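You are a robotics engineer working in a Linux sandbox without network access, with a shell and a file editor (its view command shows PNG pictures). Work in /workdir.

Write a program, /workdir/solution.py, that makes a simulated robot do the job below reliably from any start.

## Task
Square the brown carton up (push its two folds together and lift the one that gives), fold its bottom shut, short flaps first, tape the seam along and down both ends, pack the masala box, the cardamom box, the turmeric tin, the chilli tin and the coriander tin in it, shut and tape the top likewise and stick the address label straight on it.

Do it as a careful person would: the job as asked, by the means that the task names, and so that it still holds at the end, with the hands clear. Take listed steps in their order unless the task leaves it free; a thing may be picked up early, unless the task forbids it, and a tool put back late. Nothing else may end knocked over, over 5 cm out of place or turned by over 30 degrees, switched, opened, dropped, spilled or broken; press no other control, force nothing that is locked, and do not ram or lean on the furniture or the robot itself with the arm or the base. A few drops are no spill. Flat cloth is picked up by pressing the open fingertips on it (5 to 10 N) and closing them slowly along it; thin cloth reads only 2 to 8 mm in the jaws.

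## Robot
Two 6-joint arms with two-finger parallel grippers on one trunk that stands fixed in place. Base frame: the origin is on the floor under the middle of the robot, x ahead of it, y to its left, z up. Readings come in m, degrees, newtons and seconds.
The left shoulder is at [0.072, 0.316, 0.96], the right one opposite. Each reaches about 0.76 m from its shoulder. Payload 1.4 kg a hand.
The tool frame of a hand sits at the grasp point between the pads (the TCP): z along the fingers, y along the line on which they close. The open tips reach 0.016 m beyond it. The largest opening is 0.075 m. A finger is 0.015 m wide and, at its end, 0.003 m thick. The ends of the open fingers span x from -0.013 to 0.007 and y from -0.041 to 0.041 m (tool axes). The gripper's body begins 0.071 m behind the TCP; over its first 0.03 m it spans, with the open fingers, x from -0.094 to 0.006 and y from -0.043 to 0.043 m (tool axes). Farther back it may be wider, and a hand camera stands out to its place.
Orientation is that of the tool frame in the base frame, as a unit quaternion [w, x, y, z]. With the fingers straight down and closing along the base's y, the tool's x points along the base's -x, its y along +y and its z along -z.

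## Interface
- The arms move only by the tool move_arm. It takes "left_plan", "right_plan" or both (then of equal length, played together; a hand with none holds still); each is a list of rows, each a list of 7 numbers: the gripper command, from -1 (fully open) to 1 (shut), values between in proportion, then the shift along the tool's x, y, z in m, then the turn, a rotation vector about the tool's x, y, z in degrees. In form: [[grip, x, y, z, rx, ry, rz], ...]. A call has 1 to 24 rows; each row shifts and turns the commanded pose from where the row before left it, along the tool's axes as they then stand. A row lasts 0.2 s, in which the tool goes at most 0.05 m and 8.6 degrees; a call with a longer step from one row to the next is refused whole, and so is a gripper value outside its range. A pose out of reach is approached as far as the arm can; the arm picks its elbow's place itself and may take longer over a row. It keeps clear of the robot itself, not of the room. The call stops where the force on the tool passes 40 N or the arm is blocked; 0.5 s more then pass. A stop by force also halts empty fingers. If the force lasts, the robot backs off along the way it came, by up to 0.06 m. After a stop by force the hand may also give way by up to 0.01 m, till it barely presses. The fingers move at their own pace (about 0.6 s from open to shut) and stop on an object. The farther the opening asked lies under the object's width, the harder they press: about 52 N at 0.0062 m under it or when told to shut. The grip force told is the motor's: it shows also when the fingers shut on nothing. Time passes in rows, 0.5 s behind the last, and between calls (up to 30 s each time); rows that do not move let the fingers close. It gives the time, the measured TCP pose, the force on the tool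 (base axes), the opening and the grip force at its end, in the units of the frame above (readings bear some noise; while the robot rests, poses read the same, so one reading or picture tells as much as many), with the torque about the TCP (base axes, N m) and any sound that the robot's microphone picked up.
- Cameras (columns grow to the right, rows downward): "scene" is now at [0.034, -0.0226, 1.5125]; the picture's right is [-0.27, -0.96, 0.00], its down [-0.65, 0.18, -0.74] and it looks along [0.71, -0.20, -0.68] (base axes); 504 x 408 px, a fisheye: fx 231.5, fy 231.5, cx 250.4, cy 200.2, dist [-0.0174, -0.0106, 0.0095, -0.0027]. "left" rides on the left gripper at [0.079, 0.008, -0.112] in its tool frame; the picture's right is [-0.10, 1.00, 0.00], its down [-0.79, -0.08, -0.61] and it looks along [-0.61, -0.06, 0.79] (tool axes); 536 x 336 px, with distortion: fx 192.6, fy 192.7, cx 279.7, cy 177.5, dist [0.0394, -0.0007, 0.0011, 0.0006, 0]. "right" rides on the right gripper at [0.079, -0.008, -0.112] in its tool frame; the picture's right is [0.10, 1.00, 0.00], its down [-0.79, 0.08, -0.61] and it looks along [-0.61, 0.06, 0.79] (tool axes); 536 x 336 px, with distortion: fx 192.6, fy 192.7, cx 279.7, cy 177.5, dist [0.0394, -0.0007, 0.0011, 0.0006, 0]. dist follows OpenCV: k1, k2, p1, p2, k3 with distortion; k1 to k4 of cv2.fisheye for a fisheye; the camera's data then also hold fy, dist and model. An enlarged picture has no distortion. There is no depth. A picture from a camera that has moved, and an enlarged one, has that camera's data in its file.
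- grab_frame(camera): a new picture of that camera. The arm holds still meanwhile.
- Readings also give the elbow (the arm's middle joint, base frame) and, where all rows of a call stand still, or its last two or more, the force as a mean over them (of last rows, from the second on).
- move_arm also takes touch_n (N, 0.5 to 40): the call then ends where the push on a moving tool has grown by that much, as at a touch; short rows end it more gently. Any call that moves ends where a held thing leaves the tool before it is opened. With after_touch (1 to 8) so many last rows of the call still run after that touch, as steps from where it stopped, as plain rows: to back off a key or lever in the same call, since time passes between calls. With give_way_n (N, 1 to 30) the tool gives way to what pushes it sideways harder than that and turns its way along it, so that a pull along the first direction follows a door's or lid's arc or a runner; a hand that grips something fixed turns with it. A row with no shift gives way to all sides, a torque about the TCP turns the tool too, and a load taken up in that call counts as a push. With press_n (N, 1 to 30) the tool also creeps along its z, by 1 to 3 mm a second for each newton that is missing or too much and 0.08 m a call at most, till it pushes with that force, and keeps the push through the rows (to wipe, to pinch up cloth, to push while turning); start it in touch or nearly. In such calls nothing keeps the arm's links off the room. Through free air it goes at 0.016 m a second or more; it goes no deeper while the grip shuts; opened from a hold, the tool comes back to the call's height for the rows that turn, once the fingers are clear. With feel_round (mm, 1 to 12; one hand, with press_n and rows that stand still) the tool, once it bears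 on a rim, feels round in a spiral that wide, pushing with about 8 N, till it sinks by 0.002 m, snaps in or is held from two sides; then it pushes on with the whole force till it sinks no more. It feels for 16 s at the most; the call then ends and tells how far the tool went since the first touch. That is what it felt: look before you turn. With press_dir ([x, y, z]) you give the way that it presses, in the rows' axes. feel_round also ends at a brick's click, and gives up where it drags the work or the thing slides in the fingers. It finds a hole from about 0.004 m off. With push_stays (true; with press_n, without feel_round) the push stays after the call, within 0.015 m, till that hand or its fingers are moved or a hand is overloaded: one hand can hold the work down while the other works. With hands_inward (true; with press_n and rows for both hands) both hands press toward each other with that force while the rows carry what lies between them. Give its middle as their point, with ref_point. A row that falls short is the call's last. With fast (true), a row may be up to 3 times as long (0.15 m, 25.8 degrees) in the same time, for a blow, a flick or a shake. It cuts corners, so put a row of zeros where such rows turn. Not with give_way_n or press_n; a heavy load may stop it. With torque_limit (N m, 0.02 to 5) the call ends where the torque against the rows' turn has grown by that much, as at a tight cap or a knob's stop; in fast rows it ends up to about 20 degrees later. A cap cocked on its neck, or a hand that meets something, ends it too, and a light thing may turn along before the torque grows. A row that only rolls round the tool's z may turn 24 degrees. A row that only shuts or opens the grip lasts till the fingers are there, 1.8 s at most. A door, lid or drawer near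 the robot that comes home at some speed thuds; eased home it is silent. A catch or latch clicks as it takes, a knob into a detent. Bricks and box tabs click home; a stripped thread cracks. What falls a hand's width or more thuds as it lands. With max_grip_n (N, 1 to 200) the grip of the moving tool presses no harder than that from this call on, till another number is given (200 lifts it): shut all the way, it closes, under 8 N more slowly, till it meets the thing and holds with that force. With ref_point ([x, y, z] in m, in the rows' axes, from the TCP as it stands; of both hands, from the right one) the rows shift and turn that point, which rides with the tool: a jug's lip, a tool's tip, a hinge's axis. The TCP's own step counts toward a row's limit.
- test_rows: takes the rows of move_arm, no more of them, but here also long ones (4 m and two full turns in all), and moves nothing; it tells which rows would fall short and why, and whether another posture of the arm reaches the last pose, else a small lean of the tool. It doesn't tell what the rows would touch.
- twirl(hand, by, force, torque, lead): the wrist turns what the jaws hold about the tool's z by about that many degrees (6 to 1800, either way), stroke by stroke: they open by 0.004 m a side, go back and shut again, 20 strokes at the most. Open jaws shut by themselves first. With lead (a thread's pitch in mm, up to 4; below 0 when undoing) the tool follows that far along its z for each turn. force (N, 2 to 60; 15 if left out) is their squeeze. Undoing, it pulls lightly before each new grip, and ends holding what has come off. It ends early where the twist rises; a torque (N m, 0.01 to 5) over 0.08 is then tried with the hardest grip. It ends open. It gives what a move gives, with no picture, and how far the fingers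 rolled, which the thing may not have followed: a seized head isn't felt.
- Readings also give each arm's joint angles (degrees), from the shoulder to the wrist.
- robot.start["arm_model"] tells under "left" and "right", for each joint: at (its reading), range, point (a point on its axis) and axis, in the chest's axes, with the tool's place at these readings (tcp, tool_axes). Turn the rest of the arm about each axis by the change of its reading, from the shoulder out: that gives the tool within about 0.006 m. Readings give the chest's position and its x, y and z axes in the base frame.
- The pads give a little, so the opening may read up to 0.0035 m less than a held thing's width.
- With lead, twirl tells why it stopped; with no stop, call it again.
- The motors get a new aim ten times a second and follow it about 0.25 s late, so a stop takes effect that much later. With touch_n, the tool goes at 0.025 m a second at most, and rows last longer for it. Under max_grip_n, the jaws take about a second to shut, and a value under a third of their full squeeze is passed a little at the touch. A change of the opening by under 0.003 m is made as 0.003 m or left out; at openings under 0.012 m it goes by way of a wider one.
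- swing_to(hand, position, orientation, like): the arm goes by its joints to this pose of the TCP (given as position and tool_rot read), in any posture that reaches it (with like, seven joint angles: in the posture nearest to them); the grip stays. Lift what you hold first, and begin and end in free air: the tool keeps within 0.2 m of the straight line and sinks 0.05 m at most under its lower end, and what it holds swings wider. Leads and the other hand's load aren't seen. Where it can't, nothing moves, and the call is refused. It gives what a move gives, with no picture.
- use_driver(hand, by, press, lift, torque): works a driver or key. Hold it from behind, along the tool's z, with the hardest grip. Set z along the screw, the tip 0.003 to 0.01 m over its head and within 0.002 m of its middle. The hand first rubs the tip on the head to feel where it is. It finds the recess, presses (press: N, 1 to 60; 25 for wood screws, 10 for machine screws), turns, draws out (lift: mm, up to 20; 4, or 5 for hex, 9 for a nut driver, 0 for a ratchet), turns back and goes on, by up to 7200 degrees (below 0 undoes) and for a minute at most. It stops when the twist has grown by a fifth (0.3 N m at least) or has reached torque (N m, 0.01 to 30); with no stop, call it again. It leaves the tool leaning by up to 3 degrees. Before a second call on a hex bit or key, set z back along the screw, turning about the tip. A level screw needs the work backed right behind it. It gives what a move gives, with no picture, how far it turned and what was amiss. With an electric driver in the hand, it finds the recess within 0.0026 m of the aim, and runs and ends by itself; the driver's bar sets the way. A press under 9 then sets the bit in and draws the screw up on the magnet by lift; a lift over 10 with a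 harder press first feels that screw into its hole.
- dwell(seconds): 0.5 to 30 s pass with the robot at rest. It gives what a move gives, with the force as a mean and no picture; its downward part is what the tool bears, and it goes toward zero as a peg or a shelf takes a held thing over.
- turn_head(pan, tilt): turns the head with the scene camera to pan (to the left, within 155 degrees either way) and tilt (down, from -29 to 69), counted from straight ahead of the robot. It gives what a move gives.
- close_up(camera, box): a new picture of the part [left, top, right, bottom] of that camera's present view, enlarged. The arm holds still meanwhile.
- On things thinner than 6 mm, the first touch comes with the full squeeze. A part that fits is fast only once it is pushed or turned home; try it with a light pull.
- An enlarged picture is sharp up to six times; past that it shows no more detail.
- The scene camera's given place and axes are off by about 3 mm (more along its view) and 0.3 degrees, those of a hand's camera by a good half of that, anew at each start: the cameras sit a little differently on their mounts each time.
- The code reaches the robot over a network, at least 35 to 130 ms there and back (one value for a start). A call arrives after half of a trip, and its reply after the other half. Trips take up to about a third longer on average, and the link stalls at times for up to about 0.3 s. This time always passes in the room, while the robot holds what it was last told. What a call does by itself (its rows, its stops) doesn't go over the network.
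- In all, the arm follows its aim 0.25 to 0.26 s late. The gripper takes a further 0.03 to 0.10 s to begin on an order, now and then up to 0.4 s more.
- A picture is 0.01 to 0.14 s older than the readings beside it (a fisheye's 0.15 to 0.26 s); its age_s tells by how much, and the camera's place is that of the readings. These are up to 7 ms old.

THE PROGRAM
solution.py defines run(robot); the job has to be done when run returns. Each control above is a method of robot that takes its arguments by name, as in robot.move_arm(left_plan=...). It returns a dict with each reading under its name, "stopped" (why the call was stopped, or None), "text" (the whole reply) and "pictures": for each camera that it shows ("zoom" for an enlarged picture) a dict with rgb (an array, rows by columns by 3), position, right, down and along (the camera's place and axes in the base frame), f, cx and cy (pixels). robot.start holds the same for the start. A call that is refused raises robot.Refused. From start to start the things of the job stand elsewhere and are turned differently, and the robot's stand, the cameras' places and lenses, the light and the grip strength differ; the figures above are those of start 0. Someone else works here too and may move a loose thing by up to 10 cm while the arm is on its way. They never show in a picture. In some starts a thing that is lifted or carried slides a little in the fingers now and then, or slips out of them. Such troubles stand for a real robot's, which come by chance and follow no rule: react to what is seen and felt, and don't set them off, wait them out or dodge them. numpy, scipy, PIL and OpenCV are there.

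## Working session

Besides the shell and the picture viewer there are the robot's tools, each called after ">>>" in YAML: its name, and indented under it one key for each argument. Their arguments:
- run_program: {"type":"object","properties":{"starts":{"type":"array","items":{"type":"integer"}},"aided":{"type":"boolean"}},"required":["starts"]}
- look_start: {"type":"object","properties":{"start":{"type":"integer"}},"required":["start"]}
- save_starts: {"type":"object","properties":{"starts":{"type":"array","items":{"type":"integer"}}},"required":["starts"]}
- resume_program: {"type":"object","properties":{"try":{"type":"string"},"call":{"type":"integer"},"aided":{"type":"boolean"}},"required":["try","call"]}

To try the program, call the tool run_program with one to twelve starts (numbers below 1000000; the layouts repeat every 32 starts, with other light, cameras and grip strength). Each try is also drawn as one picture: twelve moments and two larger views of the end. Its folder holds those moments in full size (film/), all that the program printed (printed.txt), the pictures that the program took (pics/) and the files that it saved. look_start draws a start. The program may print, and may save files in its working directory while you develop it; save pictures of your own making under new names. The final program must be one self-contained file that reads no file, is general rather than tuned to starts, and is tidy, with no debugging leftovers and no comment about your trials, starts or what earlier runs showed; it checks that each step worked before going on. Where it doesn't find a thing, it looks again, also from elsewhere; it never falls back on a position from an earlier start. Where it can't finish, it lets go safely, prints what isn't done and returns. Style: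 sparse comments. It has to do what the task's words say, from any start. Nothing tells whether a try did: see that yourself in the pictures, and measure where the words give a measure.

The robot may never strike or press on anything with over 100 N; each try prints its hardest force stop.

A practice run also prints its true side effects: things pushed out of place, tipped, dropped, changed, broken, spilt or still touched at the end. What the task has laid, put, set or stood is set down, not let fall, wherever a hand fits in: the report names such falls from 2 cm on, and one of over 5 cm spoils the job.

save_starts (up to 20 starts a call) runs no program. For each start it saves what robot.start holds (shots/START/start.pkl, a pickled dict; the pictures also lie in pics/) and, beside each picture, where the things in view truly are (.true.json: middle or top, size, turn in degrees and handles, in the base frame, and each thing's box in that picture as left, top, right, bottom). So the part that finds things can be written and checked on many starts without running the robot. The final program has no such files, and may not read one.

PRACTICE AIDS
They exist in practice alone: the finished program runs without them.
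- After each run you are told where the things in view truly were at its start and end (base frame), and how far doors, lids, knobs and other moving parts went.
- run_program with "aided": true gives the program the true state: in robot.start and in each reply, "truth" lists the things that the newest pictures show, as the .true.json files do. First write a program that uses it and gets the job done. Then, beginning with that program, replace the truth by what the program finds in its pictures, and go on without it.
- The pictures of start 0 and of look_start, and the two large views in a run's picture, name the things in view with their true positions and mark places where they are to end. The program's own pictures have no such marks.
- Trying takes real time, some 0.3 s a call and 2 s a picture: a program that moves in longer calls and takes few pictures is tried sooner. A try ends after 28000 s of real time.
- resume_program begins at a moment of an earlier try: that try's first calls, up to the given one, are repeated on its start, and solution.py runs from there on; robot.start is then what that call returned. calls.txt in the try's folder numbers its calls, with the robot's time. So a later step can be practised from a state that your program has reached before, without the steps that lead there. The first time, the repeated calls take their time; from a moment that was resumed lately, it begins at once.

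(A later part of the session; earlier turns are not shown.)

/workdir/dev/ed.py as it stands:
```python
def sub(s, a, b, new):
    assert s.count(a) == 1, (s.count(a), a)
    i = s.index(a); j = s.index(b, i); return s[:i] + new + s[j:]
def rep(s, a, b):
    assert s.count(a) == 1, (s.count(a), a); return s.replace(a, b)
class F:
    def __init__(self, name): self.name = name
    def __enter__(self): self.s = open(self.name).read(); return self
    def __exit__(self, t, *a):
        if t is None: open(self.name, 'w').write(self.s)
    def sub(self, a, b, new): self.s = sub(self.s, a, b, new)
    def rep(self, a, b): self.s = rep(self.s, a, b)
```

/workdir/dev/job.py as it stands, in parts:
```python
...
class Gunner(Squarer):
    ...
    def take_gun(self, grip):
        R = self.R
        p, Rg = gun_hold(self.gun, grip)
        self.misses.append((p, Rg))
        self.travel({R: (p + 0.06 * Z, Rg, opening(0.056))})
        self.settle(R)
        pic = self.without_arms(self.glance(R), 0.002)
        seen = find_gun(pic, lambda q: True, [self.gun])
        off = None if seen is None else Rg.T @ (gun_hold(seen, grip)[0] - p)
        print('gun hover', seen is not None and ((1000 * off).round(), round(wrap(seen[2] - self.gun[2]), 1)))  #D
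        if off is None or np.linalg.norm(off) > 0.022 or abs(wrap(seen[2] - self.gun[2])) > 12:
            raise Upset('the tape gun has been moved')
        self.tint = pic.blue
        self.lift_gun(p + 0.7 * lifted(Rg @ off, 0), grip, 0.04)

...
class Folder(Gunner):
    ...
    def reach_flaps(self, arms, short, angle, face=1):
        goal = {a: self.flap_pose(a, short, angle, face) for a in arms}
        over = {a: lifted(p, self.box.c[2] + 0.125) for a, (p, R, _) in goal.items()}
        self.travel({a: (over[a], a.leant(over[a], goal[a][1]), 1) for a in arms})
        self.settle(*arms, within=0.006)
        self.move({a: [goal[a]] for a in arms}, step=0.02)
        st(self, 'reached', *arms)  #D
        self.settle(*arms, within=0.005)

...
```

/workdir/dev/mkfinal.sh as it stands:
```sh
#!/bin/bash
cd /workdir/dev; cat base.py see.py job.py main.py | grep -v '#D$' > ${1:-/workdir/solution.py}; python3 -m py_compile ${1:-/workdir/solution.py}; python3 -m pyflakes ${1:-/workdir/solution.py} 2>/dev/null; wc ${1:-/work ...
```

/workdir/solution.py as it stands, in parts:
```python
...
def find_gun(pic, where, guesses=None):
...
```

```bash
cd /workdir/dev; sed -n 1384,1575p job.py | grep -v '#D$'; grep -n "torque" *.py | grep -v "^t[0-9]" | head
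```

```text
TAPING = ((0.435, 0.008, 152.0), (0.43, 0.0, 147.0), (0.423, -0.008, 142.0))
WALL, OVER, TAIL = LENGTH / 2 + 0.014, 0.012, -0.04


class Taper(Folder):
    """Steers the gun's roller in the seam's plane: s along the seam, h over the top, with the handle leant ahead."""

    def gun_pose(self, s, h, lean, along=0.0, onto=0.0):
        box, (sin, cos) = self.box, sincos(lean)
        G = np.column_stack([-Z * cos - box.t * sin, Z * sin - box.t * cos, -box.n])
        r = box.at(*(self.shift + (s, 0.0008 * abs(along), h)))
        return self.R.loaded(r + G @ (self.grip[0] - ROLLER), G @ self.grip[1], (along * box.t - onto * Z, r), (5 * Z, r - G @ (0.12, -0.05, 0)))

    def roll(self, *way, step=0.01):
        self.move({self.R: [self.gun_pose(*w) for w in way]}, step=step, turn=4, rest=1, strict=False)
        at = self.box.local(self.on_gun(ROLLER)) - self.shift
        self.R.trim = self.R.trim - 0.5 * at[1] * self.box.n
        return at

    def hover(self, s, h, lean):
        at = self.roll((s, h, lean), step=0.015)
        self.R.trim = self.R.trim - (at[0] - s) * self.box.t - 0.6 * (at[2] - h) * Z

    def sight_roller(self):
        """The arm bends, so the roller is not where its readings put it. A touch on the table and a look tell where it is."""
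        R, box = self.R, self.box
        self.shift = vec(0, -0.16, TABLE + OVER - box.c[2])
        self.travel({R: self.gun_pose(-0.06, 0.04, 0)})
        self.check_grip()
        self.roll((-0.06, 0.025, 0))
        self.move({R: [self.gun_pose(-0.06, -0.035, 0)]}, step=0.004, touch_n=7, strict=False)
        high = np.clip(TABLE + OVER - self.on_gun(ROLLER)[2] - 0.002, -0.02, 0.02)
        self.roll((-0.06, 0.04, 0))
        read, strip = self.on_gun(ROLLER), self.on_gun(STRIP)
        pic = self.look(read + 0.04 * Z, 60).ignore(self.whole, self.drawings)
        pic.free *= pic.mask([read + CORNERS * 0.085]) > pic.mask(box_shape((*box.c[:2], box.yaw, 0, *self.flaps), box.c[2]))
        tape = 2 * np.clip(pic.warm / 0.1 - 0.5, 0, 1) * pic.coloured(-25, 65, 0) - 1
        off = pic.fit(tape, lambda x: [strip + x], [(a, b, high) for a in (-0.015, 0, 0.015) for b in (-0.015, 0, 0.015)], (0.004, 0.004, 0), 3)
        if pic.share(tape, [strip + off]) < 0.2 or np.linalg.norm(off) > 0.045:
            raise Upset('the roller is not to be seen')
        self.shift = -box.local(box.c + off)

    def check_grip(self):
        if self.gun_slid():
            raise Upset('the tape gun has slid in the fingers')

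    def pin(self, at, R, gap, force, above, brace=False):
        """Presses down on the carton and, to brace it, a little toward its far end."""
        L, p, t = self.L, at - 0.014 * R[:, 2], self.box.t
        self.travel({L: (p + above * Z, R, opening(gap))})
        self.settle(L)
        push = 0.3 * force * Z + brace * t
        for _ in range(4):
            self.move({L: [L.loaded(p, R, (-push, p))]}, step=0.01, rest=2)
            if L.force[2] > force - 3 and (L.force @ t > 1 or not brace):
                break
            push += min(0.8 * (force - L.force[2]), 8) * Z + brace * np.clip(0.6 * (4 - L.force @ t), 0, 3) * t

    def unpin(self, aside):
        self.go(self.L, self.L.p + 0.055 * Z + aside, self.L.R, step=0.015)

    def is_shut(self):
        self.see_box(self.box.c[2], (90, 90, 90, 90))
        raised = flaps_raised(self.picture, (*self.box.c[:2], self.box.yaw), self.box.c[2])
        return max(raised) < 0.3

    def hold_shut(self):
        """The open left hand presses both long flaps down."""
        before = vec(*self.box.c[:2], self.box.yaw)
        for aside in (0, -0.009, 0.009):
            self.pin(self.box.at(0.06, aside, 0.006), tool(-Z - 0.6 * self.box.t, self.box.t), 0.075, 24, 0.08, True)
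            shut = self.is_shut()
            if not self.box_at(before, 0.025, 8):
                raise Upset('the carton has slid away')
            if shut:
                return
            self.unpin(0.03 * Z)
        raise Upset('the long flaps cannot be held down')

    def start_tape(self):
        """Rolls up the far end and over its edge. The tape rips off its roll if it has taken."""
        self.travel({self.R: self.gun_pose(-0.15, 0.02, 0)})
        self.check_grip()
        for aside in (0, 0.011, -0.022):
            self.shift[1] += aside
            self.roll((-0.15, 0.02, 0), (-0.15, -0.028, 0), step=0.015)
            self.hover(-0.15, TAIL, 0)
            self.heard = []
            self.roll((-WALL, TAIL, 0, 9, -1))
            wall = self.roll((-WALL, -0.028, 0, 9, -1))[0]
            self.roll((-WALL, -0.014, 0, 9, -2), (-WALL, -0.008, 0, 1, -1))
            self.roll((-WALL, 0.022, 5, 0, -1))
            if 'rip' in self.heard:
                self.shift[0] += np.clip(wall + WALL - 0.028, 0, 0.02)
                self.heard = []
                return self.land_roller()
        raise Upset('the tape does not take')

    def land_roller(self):
        """Sets the roller on the top right at its edge: the tape tears if the roller skips much of it."""
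        edge = np.interp(self.box.c[2], (RIM, UPSIDE_RIM), (-0.105, -0.111))
        self.hover(edge - 0.009, 0.024, 12)
        for s in edge + vec(0, 0.011, 0.022):
            self.roll((s, 0.022, 12))
            if (high := self.roll((s, OVER, 12, 1, 7))[2] - OVER) > -0.007:
                self.shift[2] += high
                return
            self.roll((-WALL, 0.024, 12))
        raise Upset('the roller does not find the top')

    def press_on(self, s, lean):
        at = self.roll((s, OVER, lean, 1, 7))
        if at[0] < s - 0.04 or abs(at[1]) > 0.025:
            raise Upset('the roller has left the seam')
        return at

    def end_tape(self):
        """Rolls on till the roller drops over the near edge, then down that end, and tips the gun back till its blade cuts."""
        self.shift[2] += self.press_on(0.065, 54)[2] - OVER
        top = self.press_on(0.08, 54)[2]
        for s in np.arange(0.089, 0.16, 0.009):
            if (at := self.press_on(s, 54))[2] < top - 0.0045:
                break
        self.shift[0] += 0.7 * (at[0] - WALL)
        h = -0.016
        at = self.roll((WALL, h, 54, -7, 1))
        whole = 'snap' not in self.heard
        for _ in range(4):
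            if at[2] > TAIL + 0.007:
                h += max(TAIL + 0.003 - at[2], -0.016)
                at = self.roll((WALL, h, 54, -7, 1))
        self.heard = []
        for lean in range(54, 13, -5):
            self.roll((WALL, h, lean, -1.5))
            if 'snap' in self.heard:
                break
        self.tape_ran = whole and 'snap' in self.heard
        self.roll((0.145, TAIL, lean), (0.145, 0.05, 10), step=0.015)

    def card_room(self, box):
        return outside(box.at(-0.209, 0, 0.065), *self.blocks['card'][0]) - 0.06

    def has_room_to_tape(self):
        """The gun's roll starts close to the card, and its handle ends close to the left shoulder."""
        return self.card_room(self.box) > -0.015 and np.linalg.norm((self.box.at(0.36) - self.L.chain.base)[:2]) > 0.11

    def place_to_tape(self):
        goal = next((k for k in TAPING if self.card_room(Box(*k, self.box.c[2])) > 0.015), TAPING[-1])
        self.place_box(goal, 0.03, 6, self.has_room_to_tape)

    def lay_tape(self):
        self.tape_ran = False
        if self.gun_room([self.park])[0] < 0.2:
            self.place_to_tape()
        self.bring_gun(self.park)
        self.place_to_tape()
        self.take_gun(TAPE_GRIP)
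        self.sight_roller()
        self.hold_shut()
        box = self.box
        self.start_tape()
        self.press_on(-0.05, 15)
        self.unpin(0.02 * box.t)
        self.pin(box.at(0, 0.06, 0.004), tool(-Z - 1.4 * box.n - 0.55 * box.t, -Z), 0.04, 20, 0.03)
        self.press_on(0.02, 34)
        self.end_tape()
        self.unpin(0.03 * box.n)
        self.rest(self.L)
        self.lay_gun(self.park)

    def taped(self):
        shut = self.is_shut()
        box, pic = self.box, self.picture
        richer = tape_along(pic, (*box.c[:2], box.yaw), box.c[2])
        tail, *sides = [pic.share(pic.sat - pic.hue / 60, [box.at(LENGTH / 2, w, -0.034) + CORNERS * (0, 0.016, 0.012) @ yawed(-box.yaw)]) for w in (0, -0.052, 0.052)]
        return shut and self.tape_ran and min(richer) > max(0.08, 0.45 * np.median(richer)) and tail - np.mean(sides) > 0.06

    def tape_seam(self):
        self.until(self.taped, 'the seam is not taped', self.lay_tape, tries=6)


PACKET_SLOTS = ((-0.057, -0.033, 22), (-0.057, 0.033, 22))
TIN_SLOTS = ((0.074, -0.033, 3), (0.074, 0.033, 3), (0.019, 0, 15))


base.py:154:        self.torque = np.array(r[n + '_wrist_torque'])
dbg.py:72:_KNOWN = ('stopped', 'text', 'truth', 'pictures', 'chest', 'head pan', '_position', '_tool_rot', '_contact_force', '_mean force', '_wrist_torque', '_finger_gap', '_gripper_force', '_joint angles', '_elbow', 'joints allow', 'stops so far')
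```

```bash
cd /workdir/dev; python3 - <<'EOF'
from ed import *
with F('base.py') as f:
    f.rep("        self.torque = np.array(r[n + '_wrist_torque'])\n", "")
with F('job.py') as f:
    f.rep("find_gun(pic, lambda q: True, [self.gun])", "find_gun(pic, lambda _: True, [self.gun])")
    f.rep("for a, (p, R, _) in goal.items()}", "for a, (p, _, _) in goal.items()}")
EOF
./mkfinal.sh; cp /workdir/solution.py old/final_v1.py; cat /workdir/ends.py
```

```text
  2701  17645 134927 /workdir/solution.py
import sys,glob
from PIL import Image, ImageDraw
ds=sorted(glob.glob('/workdir/runs/%s_start*'%sys.argv[1])); n=4; S=300
out=Image.new('RGB',(n*S,S*((len(ds)+n-1)//n)))
for i,d in enumerate(ds):
    fs=sorted(glob.glob(d+'/p[0-9]*.png')) or sorted(glob.glob(d+'/pics/*zoom*.png'))
    im=Image.open(fs[-1]).convert('RGB'); w,h=im.size
    im=im.crop((int(w*.15),int(h*.15),int(w*.85),int(h*.85))).resize((S,S)); ImageDraw.Draw(im).text((3,3),d.split('start')[1],fill='yellow')
    out.paste(im,(S*(i%n),S*(i//n)))
out.save('/tmp/m.png')
```

>>> run_program:
  starts: [300,301,302,303,304,305,306,307,308,309,310,311]

```text
start 300: the program ran to its end; ended at 1447 s after 709 calls; force stops 0; side effects: none; picture: runs/154_start300/film.png
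truly, at the start (base frame, m): brown carton middle [0.444, 0.093, 0.742], turned -81.0 degrees; masala box middle [0.468, 0.417, 0.758], turned -133.0 degrees; brown carton inside top [0.4, 0.087, 0.818], turned -81.0 degrees; cardamom box middle [0.628, 0.282, 0.758], turned -38.0 degrees; turmeric tin middle [0.497, 0.304, 0.76], turned -124.0 degrees; chilli tin middle [0.66, 0.133, 0.76], turned -6.0 degrees; coriander tin middle [0.347, 0.267, 0.76], turned 177.0 degrees; address label middle [0.538, -0.506, 0.815], turned -126.0 degrees; brown carton back bottom flap middle [0.379, -0.068, 0.751], turned to 0.0 degrees (shut 90.0, open 0.0); brown carton front bottom flap middle [0.356, 0.08, 0.742], turned to 0.0 degrees (shut 90.0, open 0.0); brown carton left bottom flap middle [0.355, 0.115, 0.748], turned to 0.0 degrees (shut 90.0, open 0.0); brown carton back wall middle [0.466, -0.055, 0.751], turned to 178.0 degrees (shut 90.0, open 0.0); brown carton left wall middle [0.439, 0.128, 0.748], turned to 2.0 degrees (shut 90.0, open 0.0); brown carton left top flap middle [0.523, 0.141, 0.748], turned to 0.0 degrees (shut 90.0, open 0.0); brown carton back top flap middle [0.554, -0.042, 0.751], turned to 0.0 degrees (shut 90.0, open 0.0); brown carton front top flap middle [0.532, 0.106, 0.742], turned to 0.0 degrees (shut 90.0, open 0.0)
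truly, at the end (base frame, m): brown carton middle [0.4, 0.071, 0.792], turned 32.0 degrees; coriander tin middle [0.424, -0.006, 0.766], turned -156.0 degrees; address label middle [0.46, -0.016, 0.845], turned -59.0 degrees
truly, parts that move: brown carton back bottom flap turns from 90 (shut) to 0 (open) degrees: 0 at the start, -17.4 to 90.5 on the way, 90 at the end; brown carton front bottom flap turns from 90 (shut) to 0 (open) degrees: 0 at the start, -3.7 to 90.5 on the way, 90 at the end; brown carton left bottom flap turns from 90 (shut) to 0 (open) degrees: 0 at the start, 0 to 172 on the way, 89.7 at the end; brown carton back wall turns from 90 (shut) to 0 (open) degrees: 178 at the start, 45 to 178 on the way, 92.5 at the end; brown carton left wall turns from 90 (shut) to 0 (open) degrees: 2 at the start, 2 to 135 on the way, 87.5 at the end; brown carton left top flap turns from 90 (shut) to 0 (open) degrees: 0 at the start, -76.1 to 113.6 on the way, 90 at the end; brown carton back top flap turns from 90 (shut) to 0 (open) degrees: 0 at the start, -82.9 to 90.3 on the way, 90.2 at the end; brown carton front top flap turns from 90 (shut) to 0 (open) degrees: 0 at the start, -74.1 to 90.3 on the way, 90.3 at the end
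The carton is packed, taped and labelled.

start 301: the program ran to its end; ended at 1491 s after 701 calls; force stops 0; side effects: none; picture: runs/154_start301/film.png
truly, at the start (base frame, m): brown carton middle [0.515, 0.125, 0.742], turned -90.0 degrees; masala box middle [0.437, 0.509, 0.758], turned 112.0 degrees; brown carton inside top [0.47, 0.125, 0.818], turned -90.0 degrees; cardamom box middle [0.701, 0.23, 0.758], turned 124.0 degrees; turmeric tin middle [0.415, 0.367, 0.76], turned -147.0 degrees; chilli tin middle [0.555, 0.395, 0.76], turned -81.0 degrees; coriander tin middle [0.689, 0.036, 0.76], turned -8.0 degrees; address label middle [0.505, -0.38, 0.815], turned -90.0 degrees; label feeder middle [0.531, -0.38, 0.777], turned -90.0 degrees; red tape gun middle [0.538, -0.231, 0.769], turned 2.0 degrees; brown carton right bottom flap middle [0.43, -0.06, 0.744], turned to -0.0 degrees (shut 90.0, open 0.0); brown carton back bottom flap middle [0.426, -0.025, 0.751], turned to 0.0 degrees (shut 90.0, open 0.0); brown carton right wall middle [0.515, -0.06, 0.744], turned to 2.0 degrees (shut 90.0, open 0.0)
truly, at the end (base frame, m): brown carton middle [0.387, 0.046, 0.792], turned 34.0 degrees; coriander tin middle [0.415, -0.03, 0.766], turned 34.0 degrees; address label middle [0.44, -0.041, 0.845], turned -57.0 degrees
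truly, parts that move: brown carton right bottom flap turns from 90 (shut) to 0 (open) degrees: -0 at the start, -0.6 to 172 on the way, 89.9 at the end; brown carton back bottom flap turns from 90 (shut) to 0 (open) degrees: 0 at the start, -23.1 to 90.5 on the way, 90 at the end; brown carton right wall turns from 90 (shut) to 0 (open) degrees: 2 at the start, 2 to 135 on the way, 87.4 at the end; brown carton left bottom flap turns from 90 (shut) to 0 (open) degrees: 0 at the start, 0 to 172 on the way, 89.7 at the end; brown carton front bottom flap turns from 90 (shut) to 0 (open) degrees: 0 at the start, -5.4 to 90.5 on the way, 90 at the end; brown carton left wall turns from 90 (shut) to 0 (open) degrees: 2 at the start, 2 to 104.4 on the way, 87.4 at the end; brown carton back wall turns from 90 (shut) to 0 (open) degrees: 178 at the start, 45 to 178 on the way, 92.6 at the end; brown carton left top flap turns from 90 (shut) to 0 (open) degrees: 0 at the start, -78.1 to 115.7 on the way, 90 at the end
The carton is packed, taped and labelled.

start 302: the program ran to its end; ended at 1626 s after 765 calls; force stops 0; side effects: none; picture: runs/154_start302/film.png
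truly, at the start (base frame, m): masala box middle [0.608, 0.466, 0.758], turned -94.0 degrees; brown carton inside top [0.47, 0.075, 0.818], turned -90.0 degrees; cardamom box middle [0.425, 0.246, 0.758], turned -176.0 degrees; turmeric tin middle [0.513, 0.424, 0.76], turned 39.0 degrees; chilli tin middle [0.425, 0.464, 0.76], turned 73.0 degrees; coriander tin middle [0.395, 0.382, 0.76], turned 3.0 degrees; address label middle [0.505, -0.43, 0.815], turned -90.0 degrees; label feeder middle [0.531, -0.43, 0.777], turned -90.0 degrees; red tape gun middle [0.538, -0.281, 0.769], turned 2.0 degrees; brown carton right bottom flap middle [0.43, -0.11, 0.744], turned to -0.0 degrees (shut 90.0, open 0.0); brown carton back bottom flap middle [0.426, -0.075, 0.751], turned to 0.0 degrees (shut 90.0, open 0.0); brown carton back wall middle [0.515, -0.075, 0.751], turned to 178.0 degrees (shut 90.0, open 0.0)
truly, at the end (base frame, m): brown carton middle [0.406, 0.076, 0.792], turned 25.0 degrees; coriander tin middle [0.413, 0.022, 0.77], turned -53.0 degrees; address label middle [0.441, -0.018, 0.845], turned -66.0 degrees
truly, parts that move: brown carton right bottom flap turns from 90 (shut) to 0 (open) degrees: -0 at the start, -0.2 to 172 on the way, 89.9 at the end; brown carton back bottom flap turns from 90 (shut) to 0 (open) degrees: 0 at the start, -21.6 to 90.8 on the way, 90 at the end; brown carton back wall turns from 90 (shut) to 0 (open) degrees: 178 at the start, 45 to 178 on the way, 90.3 at the end; brown carton left bottom flap turns from 90 (shut) to 0 (open) degrees: 0 at the start, 0 to 172 on the way, 89.7 at the end; brown carton front bottom flap turns from 90 (shut) to 0 (open) degrees: 0 at the start, -7.8 to 90.7 on the way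, 90 at the end; brown carton left wall turns from 90 (shut) to 0 (open) degrees: 2 at the start, 2 to 135 on the way, 89.7 at the end; brown carton left top flap turns from 90 (shut) to 0 (open) degrees: 0 at the start, -78.1 to 113 on the way, 90 at the end; brown carton front top flap turns from 90 (shut) to 0 (open) degrees: 0 at the start, -73.2 to 90.3 on the way, 90.2 at the end
The carton is packed, taped and labelled.

start 303: the program ran to its end; ended at 1462 s after 690 calls; force stops 0; side effects: none; picture: runs/154_start303/film.png
truly, at the start (base frame, m): brown carton middle [0.431, 0.067, 0.742], turned -58.0 degrees; masala box middle [0.636, 0.187, 0.758], turned -135.0 degrees; brown carton inside top [0.394, 0.043, 0.818], turned -58.0 degrees; cardamom box middle [0.438, 0.385, 0.758], turned -70.0 degrees; turmeric tin middle [0.299, 0.347, 0.76], turned -52.0 degrees; chilli tin middle [0.423, 0.284, 0.76], turned -41.0 degrees; coriander tin middle [0.345, 0.448, 0.76], turned 140.0 degrees; address label middle [0.458, -0.487, 0.815], turned -112.0 degrees; brown carton front bottom flap middle [0.356, 0.02, 0.742], turned to 0.0 degrees (shut 90.0, open 0.0); brown carton left bottom flap middle [0.341, 0.051, 0.748], turned to 0.0 degrees (shut 90.0, open 0.0); brown carton back bottom flap middle [0.436, -0.107, 0.751], turned to 0.0 degrees (shut 90.0, open 0.0); brown carton left wall middle [0.413, 0.096, 0.748], turned to 2.0 degrees (shut 90.0, open 0.0); brown carton back wall middle [0.511, -0.06, 0.751], turned to 178.0 degrees (shut 90.0, open 0.0); brown carton left top flap middle [0.485, 0.142, 0.748], turned to 0.0 degrees (shut 90.0, open 0.0); brown carton front top flap middle [0.507, 0.114, 0.742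], turned to 0.0 degrees (shut 90.0, open 0.0); brown carton back top flap middle [0.586, -0.013, 0.751], turned to 0.0 degrees (shut 90.0, open 0.0)
truly, at the end (base frame, m): brown carton middle [0.392, 0.07, 0.792], turned 33.0 degrees; coriander tin middle [0.418, -0.005, 0.766], turned 143.0 degrees; address label middle [0.445, -0.02, 0.845], turned -60.0 degrees
truly, parts that move: brown carton front bottom flap turns from 90 (shut) to 0 (open) degrees: 0 at the start, -4 to 90.5 on the way, 90 at the end; brown carton left bottom flap turns from 90 (shut) to 0 (open) degrees: 0 at the start, 0 to 172 on the way, 89.7 at the end; brown carton back bottom flap turns from 90 (shut) to 0 (open) degrees: 0 at the start, -16.1 to 90.5 on the way, 90 at the end; brown carton left wall turns from 90 (shut) to 0 (open) degrees: 2 at the start, 2 to 135 on the way, 87.4 at the end; brown carton back wall turns from 90 (shut) to 0 (open) degrees: 178 at the start, 45 to 178 on the way, 92.6 at the end; brown carton left top flap turns from 90 (shut) to 0 (open) degrees: 0 at the start, -75 to 116.6 on the way, 89.9 at the end; brown carton front top flap turns from 90 (shut) to 0 (open) degrees: 0 at the start, -81.5 to 90.3 on the way, 90.2 at the end; brown carton back top flap turns from 90 (shut) to 0 (open) degrees: 0 at the start, -75.9 to 90.3 on the way, 90.2 at the end
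The carton is packed, taped and labelled.

start 304: the program ran to its end; ended at 1508 s after 724 calls; force stops 0; side effects: none; picture: runs/154_start304/film.png
truly, at the start (base frame, m): brown carton middle [0.461, 0.042, 0.742], turned -86.0 degrees; masala box middle [0.44, 0.517, 0.758], turned -88.0 degrees; brown carton inside top [0.417, 0.038, 0.818], turned -86.0 degrees; cardamom box middle [0.684, 0.34, 0.758], turned -21.0 degrees; turmeric tin middle [0.406, 0.28, 0.76], turned 53.0 degrees; chilli tin middle [0.498, 0.299, 0.76], turned -104.0 degrees; coriander tin middle [0.645, 0.072, 0.76], turned 162.0 degrees; address label middle [0.595, -0.447, 0.815], turned -126.0 degrees; brown carton back bottom flap middle [0.384, -0.115, 0.751], turned to 0.0 degrees (shut 90.0, open 0.0); brown carton front bottom flap middle [0.373, 0.035, 0.742], turned to 0.0 degrees (shut 90.0, open 0.0); brown carton back wall middle [0.473, -0.108, 0.751], turned to 178.0 degrees (shut 90.0, open 0.0); brown carton left bottom flap middle [0.374, 0.07, 0.748], turned to 0.0 degrees (shut 90.0, open 0.0); brown carton left wall middle [0.459, 0.077, 0.748], turned to 2.0 degrees (shut 90.0, open 0.0); brown carton back top flap middle [0.561, -0.101, 0.751], turned to 0.0 degrees (shut 90.0, open 0.0); brown carton front top flap middle [0.55, 0.048, 0.742], turned to 0.0 degrees (shut 90.0, open 0.0); brown carton left top flap middle [0.543, 0.083, 0.748], turned to 0.0 degrees (shut 90.0, open 0.0)
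truly, at the end (base frame, m): brown carton middle [0.403, 0.067, 0.792], turned 31.0 degrees; coriander tin middle [0.425, -0.01, 0.766], turned -155.0 degrees; address label middle [0.468, -0.014, 0.845], turned -59.0 degrees
truly, parts that move: brown carton back bottom flap turns from 90 (shut) to 0 (open) degrees: 0 at the start, -22.7 to 90.5 on the way, 90 at the end; brown carton front bottom flap turns from 90 (shut) to 0 (open) degrees: 0 at the start, -4.5 to 90.5 on the way, 90 at the end; brown carton back wall turns from 90 (shut) to 0 (open) degrees: 178 at the start, 45 to 178 on the way, 92.6 at the end; brown carton left bottom flap turns from 90 (shut) to 0 (open) degrees: 0 at the start, 0 to 172 on the way, 89.7 at the end; brown carton left wall turns from 90 (shut) to 0 (open) degrees: 2 at the start, 2 to 135 on the way, 87.4 at the end; brown carton back top flap turns from 90 (shut) to 0 (open) degrees: 0 at the start, -81 to 90.3 on the way, 90.2 at the end; brown carton front top flap turns from 90 (shut) to 0 (open) degrees: 0 at the start, -80.3 to 90.3 on the way, 90.3 at the end; brown carton left top flap turns from 90 (shut) to 0 (open) degrees: 0 at the start, -76.7 to 108 on the way, 89.9 at the end
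The carton is packed, taped and labelled.

start 305: the program ran to its end; ended at 1430 s after 690 calls; force stops 0; side effects: none; picture: runs/154_start305/film.png
truly, at the start (base frame, m): brown carton middle [0.465, 0.025, 0.742], turned -90.0 degrees; masala box middle [0.57, 0.201, 0.758], turned -77.0 degrees; brown carton inside top [0.42, 0.025, 0.818], turned -90.0 degrees; cardamom box middle [0.698, 0.267, 0.758], turned -117.0 degrees; turmeric tin middle [0.371, 0.303, 0.76], turned 104.0 degrees; chilli tin middle [0.678, 0.163, 0.76], turned -179.0 degrees; coriander tin middle [0.449, 0.427, 0.76], turned 6.0 degrees; address label middle [0.455, -0.48, 0.815], turned -90.0 degrees; label feeder middle [0.481, -0.48, 0.777], turned -90.0 degrees; brown carton left bottom flap middle [0.38, 0.06, 0.748], turned to 0.0 degrees (shut 90.0, open 0.0); brown carton front bottom flap middle [0.376, 0.025, 0.742], turned to 0.0 degrees (shut 90.0, open 0.0); brown carton left wall middle [0.465, 0.06, 0.748], turned to 2.0 degrees (shut 90.0, open 0.0); red tape gun middle [0.488, -0.331, 0.769], turned 2.0 degrees; brown carton left top flap middle [0.55, 0.06, 0.748], turned to 0.0 degrees (shut 90.0, open 0.0); brown carton right bottom flap middle [0.38, -0.16, 0.744], turned to -0.0 degrees (shut 90.0, open 0.0); brown carton back bottom flap middle [0.376, -0.125, 0.751], turned to 0.0 degrees (shut 90.0, open 0.0)
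truly, at the end (base frame, m): brown carton middle [0.403, 0.054, 0.792], turned 33.0 degrees; coriander tin middle [0.43, -0.022, 0.766], turned 18.0 degrees; address label middle [0.463, -0.03, 0.845], turned -57.0 degrees
truly, parts that move: brown carton left bottom flap turns from 90 (shut) to 0 (open) degrees: 0 at the start, -0.1 to 172 on the way, 89.7 at the end; brown carton front bottom flap turns from 90 (shut) to 0 (open) degrees: 0 at the start, -6.9 to 90.5 on the way, 90 at the end; brown carton left wall turns from 90 (shut) to 0 (open) degrees: 2 at the start, 2 to 135 on the way, 87.4 at the end; brown carton left top flap turns from 90 (shut) to 0 (open) degrees: 0 at the start, -77 to 114.4 on the way, 90 at the end; brown carton right bottom flap turns from 90 (shut) to 0 (open) degrees: -0 at the start, -0.3 to 172 on the way, 89.9 at the end; brown carton back bottom flap turns from 90 (shut) to 0 (open) degrees: 0 at the start, -17.8 to 90.5 on the way, 90 at the end; brown carton right wall turns from 90 (shut) to 0 (open) degrees: 2 at the start, 2 to 101.5 on the way, 87.4 at the end; brown carton back wall turns from 90 (shut) to 0 (open) degrees: 178 at the start, 45 to 178 on the way, 92.6 at the end
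The carton is packed, taped and labelled.

start 306: the program ran to its end; ended at 1527 s after 715 calls; force stops 0; side effects: none; picture: runs/154_start306/film.png
truly, at the start (base frame, m): brown carton middle [0.432, 0.093, 0.742], turned -83.0 degrees; masala box middle [0.344, 0.291, 0.758], turned -139.0 degrees; brown carton inside top [0.388, 0.088, 0.818], turned -83.0 degrees; cardamom box middle [0.543, 0.33, 0.758], turned -26.0 degrees; turmeric tin middle [0.456, 0.517, 0.76], turned 68.0 degrees; chilli tin middle [0.601, 0.501, 0.76], turned -167.0 degrees; coriander tin middle [0.63, 0.204, 0.76], turned -175.0 degrees; address label middle [0.521, -0.416, 0.815], turned -78.0 degrees; brown carton back bottom flap middle [0.363, -0.067, 0.751], turned to 0.0 degrees (shut 90.0, open 0.0); brown carton front bottom flap middle [0.344, 0.082, 0.742], turned to 0.0 degrees (shut 90.0, open 0.0); brown carton left bottom flap middle [0.344, 0.117, 0.748], turned to 0.0 degrees (shut 90.0, open 0.0); brown carton back wall middle [0.451, -0.056, 0.751], turned to 178.0 degrees (shut 90.0, open 0.0); brown carton left wall middle [0.428, 0.128, 0.748], turned to 2.0 degrees (shut 90.0, open 0.0); brown carton back top flap middle [0.539, -0.045, 0.751], turned to 0.0 degrees (shut 90.0, open 0.0); brown carton front top flap middle [0.521, 0.104, 0.742], turned to 0.0 degrees (shut 90.0, open 0.0); brown carton left top flap middle [0.512, 0.138, 0.748], turned to 0.0 degrees (shut 90.0, open 0.0)
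truly, at the end (base frame, m): brown carton middle [0.415, 0.073, 0.792], turned 32.0 degrees; coriander tin middle [0.445, 0.0, 0.766], turned -135.0 degrees; address label middle [0.469, -0.018, 0.845], turned -60.0 degrees
truly, parts that move: brown carton back bottom flap turns from 90 (shut) to 0 (open) degrees: 0 at the start, -30.5 to 90.5 on the way, 90 at the end; brown carton front bottom flap turns from 90 (shut) to 0 (open) degrees: 0 at the start, -4.2 to 90.5 on the way, 90 at the end; brown carton left bottom flap turns from 90 (shut) to 0 (open) degrees: 0 at the start, 0 to 172 on the way, 89.7 at the end; brown carton back wall turns from 90 (shut) to 0 (open) degrees: 178 at the start, 45 to 178 on the way, 92.6 at the end; brown carton left wall turns from 90 (shut) to 0 (open) degrees: 2 at the start, 2 to 101.9 on the way, 87.4 at the end; brown carton back top flap turns from 90 (shut) to 0 (open) degrees: 0 at the start, -81.1 to 90.3 on the way, 90.3 at the end; brown carton front top flap turns from 90 (shut) to 0 (open) degrees: 0 at the start, -75.2 to 90.3 on the way, 90.3 at the end; brown carton left top flap turns from 90 (shut) to 0 (open) degrees: 0 at the start, -75.6 to 111.9 on the way, 90 at the end
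The carton is packed, taped and labelled.

start 307: the program ran to its end; ended at 1594 s after 738 calls; force stops 0; side effects: none; picture: runs/154_start307/film.png
truly, at the start (base frame, m): brown carton middle [0.392, 0.097, 0.742], turned -86.0 degrees; masala box middle [0.497, 0.435, 0.758], turned 90.0 degrees; brown carton inside top [0.347, 0.094, 0.818], turned -86.0 degrees; cardamom box middle [0.52, 0.278, 0.758], turned 136.0 degrees; turmeric tin middle [0.415, 0.307, 0.76], turned -88.0 degrees; chilli tin middle [0.666, 0.24, 0.76], turned -39.0 degrees; coriander tin middle [0.395, 0.392, 0.76], turned 104.0 degrees; address label middle [0.497, -0.418, 0.815], turned -62.0 degrees; brown carton back bottom flap middle [0.314, -0.059, 0.751], turned to 0.0 degrees (shut 90.0, open 0.0); brown carton front bottom flap middle [0.303, 0.091, 0.742], turned to 0.0 degrees (shut 90.0, open 0.0); brown carton back wall middle [0.402, -0.053, 0.751], turned to 178.0 degrees (shut 90.0, open 0.0); brown carton left bottom flap middle [0.304, 0.126, 0.748], turned to 0.0 degrees (shut 90.0, open 0.0); brown carton left wall middle [0.389, 0.132, 0.748], turned to 2.0 degrees (shut 90.0, open 0.0); brown carton back top flap middle [0.491, -0.046, 0.751], turned to 0.0 degrees (shut 90.0, open 0.0); brown carton front top flap middle [0.48, 0.103, 0.742], turned to 0.0 degrees (shut 90.0, open 0.0); brown carton left top flap middle [0.474, 0.138, 0.748], turned to 0.0 degrees (shut 90.0, open 0.0)
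truly, at the end (base frame, m): brown carton middle [0.404, 0.056, 0.792], turned 34.0 degrees; coriander tin middle [0.429, -0.018, 0.766], turned 123.0 degrees; address label middle [0.467, -0.028, 0.845], turned -59.0 degrees
truly, parts that move: brown carton back bottom flap turns from 90 (shut) to 0 (open) degrees: 0 at the start, -32.3 to 90.5 on the way, 90 at the end; brown carton front bottom flap turns from 90 (shut) to 0 (open) degrees: 0 at the start, -4.2 to 90.5 on the way, 90 at the end; brown carton back wall turns from 90 (shut) to 0 (open) degrees: 178 at the start, 45 to 178 on the way, 92.5 at the end; brown carton left bottom flap turns from 90 (shut) to 0 (open) degrees: 0 at the start, -0.3 to 172 on the way, 89.7 at the end; brown carton left wall turns from 90 (shut) to 0 (open) degrees: 2 at the start, 2 to 103.3 on the way, 87.5 at the end; brown carton back top flap turns from 90 (shut) to 0 (open) degrees: 0 at the start, -83.1 to 90.3 on the way, 90.2 at the end; brown carton front top flap turns from 90 (shut) to 0 (open) degrees: 0 at the start, -74.7 to 90.3 on the way, 90.3 at the end; brown carton left top flap turns from 90 (shut) to 0 (open) degrees: 0 at the start, -71.5 to 113.4 on the way, 89.9 at the end
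The carton is packed, taped and labelled.

start 308: the program ran to its end; ended at 1483 s after 721 calls; force stops 0; side effects: none; picture: runs/154_start308/film.png
truly, at the start (base frame, m): brown carton middle [0.432, 0.101, 0.742], turned -94.0 degrees; masala box middle [0.459, 0.318, 0.758], turned 59.0 degrees; brown carton inside top [0.387, 0.104, 0.818], turned -94.0 degrees; cardamom box middle [0.59, 0.348, 0.758], turned -17.0 degrees; turmeric tin middle [0.633, 0.09, 0.76], turned 166.0 degrees; chilli tin middle [0.295, 0.357, 0.76], turned 134.0 degrees; coriander tin middle [0.485, 0.443, 0.76], turned -11.0 degrees; address label middle [0.472, -0.471, 0.815], turned -101.0 degrees; brown carton back bottom flap middle [0.333, -0.043, 0.751], turned to 0.0 degrees (shut 90.0, open 0.0); brown carton back wall middle [0.422, -0.049, 0.751], turned to 178.0 degrees (shut 90.0, open 0.0); brown carton front bottom flap middle [0.343, 0.107, 0.742], turned to 0.0 degrees (shut 90.0, open 0.0); brown carton left bottom flap middle [0.349, 0.141, 0.748], turned to 0.0 degrees (shut 90.0, open 0.0); brown carton left wall middle [0.434, 0.136, 0.748], turned to 2.0 degrees (shut 90.0, open 0.0); brown carton back top flap middle [0.511, -0.055, 0.751], turned to 0.0 degrees (shut 90.0, open 0.0); brown carton left top flap middle [0.519, 0.13, 0.748], turned to 0.0 degrees (shut 90.0, open 0.0); brown carton front top flap middle [0.521, 0.095, 0.742], turned to 0.0 degrees (shut 90.0, open 0.0)
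truly, at the end (base frame, m): brown carton middle [0.399, 0.058, 0.792], turned 32.0 degrees; coriander tin middle [0.423, -0.019, 0.766], turned -2.0 degrees; address label middle [0.456, -0.029, 0.845], turned -59.0 degrees
truly, parts that move: brown carton back bottom flap turns from 90 (shut) to 0 (open) degrees: 0 at the start, -28.4 to 90.5 on the way, 90 at the end; brown carton back wall turns from 90 (shut) to 0 (open) degrees: 178 at the start, 45 to 178 on the way, 92.5 at the end; brown carton front bottom flap turns from 90 (shut) to 0 (open) degrees: 0 at the start, -4 to 90.5 on the way, 90 at the end; brown carton left bottom flap turns from 90 (shut) to 0 (open) degrees: 0 at the start, 0 to 172 on the way, 89.7 at the end; brown carton left wall turns from 90 (shut) to 0 (open) degrees: 2 at the start, 2 to 107.9 on the way, 87.5 at the end; brown carton back top flap turns from 90 (shut) to 0 (open) degrees: 0 at the start, -79.5 to 90.3 on the way, 90.2 at the end; brown carton left top flap turns from 90 (shut) to 0 (open) degrees: 0 at the start, -77 to 119.4 on the way, 90 at the end; brown carton front top flap turns from 90 (shut) to 0 (open) degrees: 0 at the start, -71.9 to 90.3 on the way, 90.3 at the end
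The carton is packed, taped and labelled.

start 309: the program ran to its end; ended at 1627 s after 756 calls; force stops 1, the hardest at 47 N; side effects: none; picture: runs/154_start309/film.png
truly, at the start (base frame, m): brown carton middle [0.375, 0.081, 0.742], turned -13.0 degrees; masala box middle [0.499, 0.587, 0.758], turned 155.0 degrees; brown carton inside top [0.365, 0.037, 0.818], turned -13.0 degrees; cardamom box middle [0.339, 0.391, 0.758], turned 91.0 degrees; turmeric tin middle [0.5, 0.338, 0.76], turned -35.0 degrees; chilli tin middle [0.597, 0.399, 0.76], turned -106.0 degrees; coriander tin middle [0.247, 0.606, 0.76], turned -8.0 degrees; address label middle [0.324, -0.373, 0.815], turned -89.0 degrees; label feeder middle [0.35, -0.372, 0.777], turned -89.0 degrees; red tape gun middle [0.388, -0.181, 0.769], turned 2.0 degrees; brown carton front bottom flap middle [0.355, -0.006, 0.742], turned to 0.0 degrees (shut 90.0, open 0.0); brown carton left bottom flap middle [0.321, 0.006, 0.748], turned to 0.0 degrees (shut 90.0, open 0.0); brown carton back bottom flap middle [0.501, -0.039, 0.751], turned to 0.0 degrees (shut 90.0, open 0.0); brown carton right bottom flap middle [0.536, -0.043, 0.744], turned to -0.0 degrees (shut 90.0, open 0.0)
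truly, at the end (base frame, m): brown carton middle [0.409, 0.074, 0.792], turned 26.0 degrees; coriander tin middle [0.426, -0.005, 0.766], turned -46.0 degrees; address label middle [0.45, -0.022, 0.845], turned -66.0 degrees; label feeder middle [0.35, -0.372, 0.777], turned -89.0 degrees
truly, parts that move: brown carton front bottom flap turns from 90 (shut) to 0 (open) degrees: 0 at the start, -4.5 to 90.5 on the way, 90 at the end; brown carton left bottom flap turns from 90 (shut) to 0 (open) degrees: 0 at the start, 0 to 172 on the way, 89.7 at the end; brown carton back bottom flap turns from 90 (shut) to 0 (open) degrees: 0 at the start, -33.3 to 90.5 on the way, 90 at the end; brown carton right bottom flap turns from 90 (shut) to 0 (open) degrees: -0 at the start, -0.3 to 172 on the way, 89.9 at the end; brown carton left wall turns from 90 (shut) to 0 (open) degrees: 2 at the start, 2 to 102.9 on the way, 87.4 at the end; brown carton left top flap turns from 90 (shut) to 0 (open) degrees: 0 at the start, -77.8 to 114 on the way, 90 at the end; brown carton front top flap turns from 90 (shut) to 0 (open) degrees: 0 at the start, -73.3 to 90.3 on the way, 90.3 at the end; brown carton back wall turns from 90 (shut) to 0 (open) degrees: 178 at the start, 45 to 178 on the way, 92.6 at the end
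The carton is packed, taped and labelled.

start 310: the program ran to its end; ended at 1538 s after 724 calls; force stops 0; side effects: none; picture: runs/154_start310/film.png
truly, at the start (base frame, m): brown carton middle [0.464, 0.146, 0.742], turned -93.0 degrees; masala box middle [0.533, 0.547, 0.758], turned 33.0 degrees; brown carton inside top [0.42, 0.148, 0.818], turned -93.0 degrees; cardamom box middle [0.57, 0.317, 0.758], turned 162.0 degrees; turmeric tin middle [0.628, 0.15, 0.76], turned 90.0 degrees; chilli tin middle [0.447, 0.321, 0.76], turned -114.0 degrees; coriander tin middle [0.455, 0.428, 0.76], turned 31.0 degrees; address label middle [0.5, -0.396, 0.815], turned -103.0 degrees; label feeder middle [0.526, -0.402, 0.777], turned -103.0 degrees; red tape gun middle [0.488, -0.231, 0.769], turned 2.0 degrees; brown carton right bottom flap middle [0.37, -0.035, 0.744], turned to -0.0 degrees (shut 90.0, open 0.0); brown carton right wall middle [0.454, -0.039, 0.744], turned to 2.0 degrees (shut 90.0, open 0.0); brown carton back bottom flap middle [0.368, 0.001, 0.751], turned to 0.0 degrees (shut 90.0, open 0.0); brown carton back wall middle [0.456, -0.004, 0.751], turned to 178.0 degrees (shut 90.0, open 0.0)
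truly, at the end (base frame, m): brown carton middle [0.394, 0.071, 0.792], turned 29.0 degrees; coriander tin middle [0.415, -0.009, 0.766], turned 36.0 degrees; address label middle [0.446, -0.019, 0.845], turned -63.0 degrees
truly, parts that move: brown carton right bottom flap turns from 90 (shut) to 0 (open) degrees: -0 at the start, -0.2 to 172 on the way, 89.9 at the end; brown carton right wall turns from 90 (shut) to 0 (open) degrees: 2 at the start, 2 to 135 on the way, 87.4 at the end; brown carton back bottom flap turns from 90 (shut) to 0 (open) degrees: 0 at the start, -32 to 90.5 on the way, 90 at the end; brown carton back wall turns from 90 (shut) to 0 (open) degrees: 178 at the start, 45 to 178 on the way, 92.6 at the end; brown carton front bottom flap turns from 90 (shut) to 0 (open) degrees: 0 at the start, -6.2 to 90.5 on the way, 90 at the end; brown carton left bottom flap turns from 90 (shut) to 0 (open) degrees: 0 at the start, 0 to 172 on the way, 89.7 at the end; brown carton left wall turns from 90 (shut) to 0 (open) degrees: 2 at the start, 2 to 103.3 on the way, 87.4 at the end; brown carton left top flap turns from 90 (shut) to 0 (open) degrees: 0 at the start, -78.7 to 114.9 on the way, 90 at the end
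The carton is packed, taped and labelled.

start 311: the program ran to its end; ended at 1456 s after 719 calls; force stops 0; side effects: none; picture: runs/154_start311/film.png
truly, at the start (base frame, m): brown carton middle [0.365, 0.075, 0.742], turned -90.0 degrees; masala box middle [0.475, 0.44, 0.758], turned -114.0 degrees; brown carton inside top [0.32, 0.075, 0.818], turned -90.0 degrees; cardamom box middle [0.565, 0.265, 0.758], turned -167.0 degrees; turmeric tin middle [0.266, 0.244, 0.76], turned 123.0 degrees; chilli tin middle [0.292, 0.399, 0.76], turned -24.0 degrees; coriander tin middle [0.366, 0.296, 0.76], turned -136.0 degrees; address label middle [0.355, -0.43, 0.815], turned -90.0 degrees; brown carton back bottom flap middle [0.276, -0.075, 0.751], turned to 0.0 degrees (shut 90.0, open 0.0); brown carton back wall middle [0.365, -0.075, 0.751], turned to 178.0 degrees (shut 90.0, open 0.0); brown carton front bottom flap middle [0.276, 0.075, 0.742], turned to 0.0 degrees (shut 90.0, open 0.0); brown carton left bottom flap middle [0.28, 0.11, 0.748], turned to 0.0 degrees (shut 90.0, open 0.0); brown carton left wall middle [0.365, 0.11, 0.748], turned to 2.0 degrees (shut 90.0, open 0.0); brown carton back top flap middle [0.454, -0.075, 0.751], turned to 0.0 degrees (shut 90.0, open 0.0); brown carton front top flap middle [0.454, 0.075, 0.742], turned to 0.0 degrees (shut 90.0, open 0.0); brown carton left top flap middle [0.45, 0.11, 0.748], turned to 0.0 degrees (shut 90.0, open 0.0)
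truly, at the end (base frame, m): brown carton middle [0.408, 0.068, 0.792], turned 32.0 degrees; coriander tin middle [0.435, -0.009, 0.766], turned -107.0 degrees; address label middle [0.459, -0.017, 0.845], turned -57.0 degrees; label feeder middle [0.381, -0.43, 0.777], turned -90.0 degrees
truly, parts that move: brown carton back bottom flap turns from 90 (shut) to 0 (open) degrees: 0 at the start, -16.3 to 90.5 on the way, 90 at the end; brown carton back wall turns from 90 (shut) to 0 (open) degrees: 178 at the start, 45 to 178 on the way, 92.6 at the end; brown carton front bottom flap turns from 90 (shut) to 0 (open) degrees: 0 at the start, -4 to 90.4 on the way, 90 at the end; brown carton left bottom flap turns from 90 (shut) to 0 (open) degrees: 0 at the start, 0 to 172 on the way, 89.7 at the end; brown carton left wall turns from 90 (shut) to 0 (open) degrees: 2 at the start, 2 to 106.8 on the way, 87.4 at the end; brown carton back top flap turns from 90 (shut) to 0 (open) degrees: 0 at the start, -77.5 to 90.3 on the way, 90.3 at the end; brown carton front top flap turns from 90 (shut) to 0 (open) degrees: 0 at the start, -71.5 to 90.3 on the way, 90.2 at the end; brown carton left top flap turns from 90 (shut) to 0 (open) degrees: 0 at the start, -75 to 112 on the way, 89.9 at the end
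The carton is packed, taped and labelled.
```

```bash
cd /workdir; python3 ends.py 154; ls runs/154_start300 runs/154_start300/film; ls runs/154_start300/pics | tail -4
```

```text
runs/154_start300:
calls.txt
film
film.png
pics
printed.txt
solution.py

runs/154_start300/film:
00_0s.png
01_41s.png
02_101s.png
03_144s.png
04_227s.png
05_323s.png
06_503s.png
07_695s.png
08_859s.png
09_1016s.png
10_1259s.png
11_1447s.png
749_zoom.json
749_zoom.png
769_zoom.json
769_zoom.png
```

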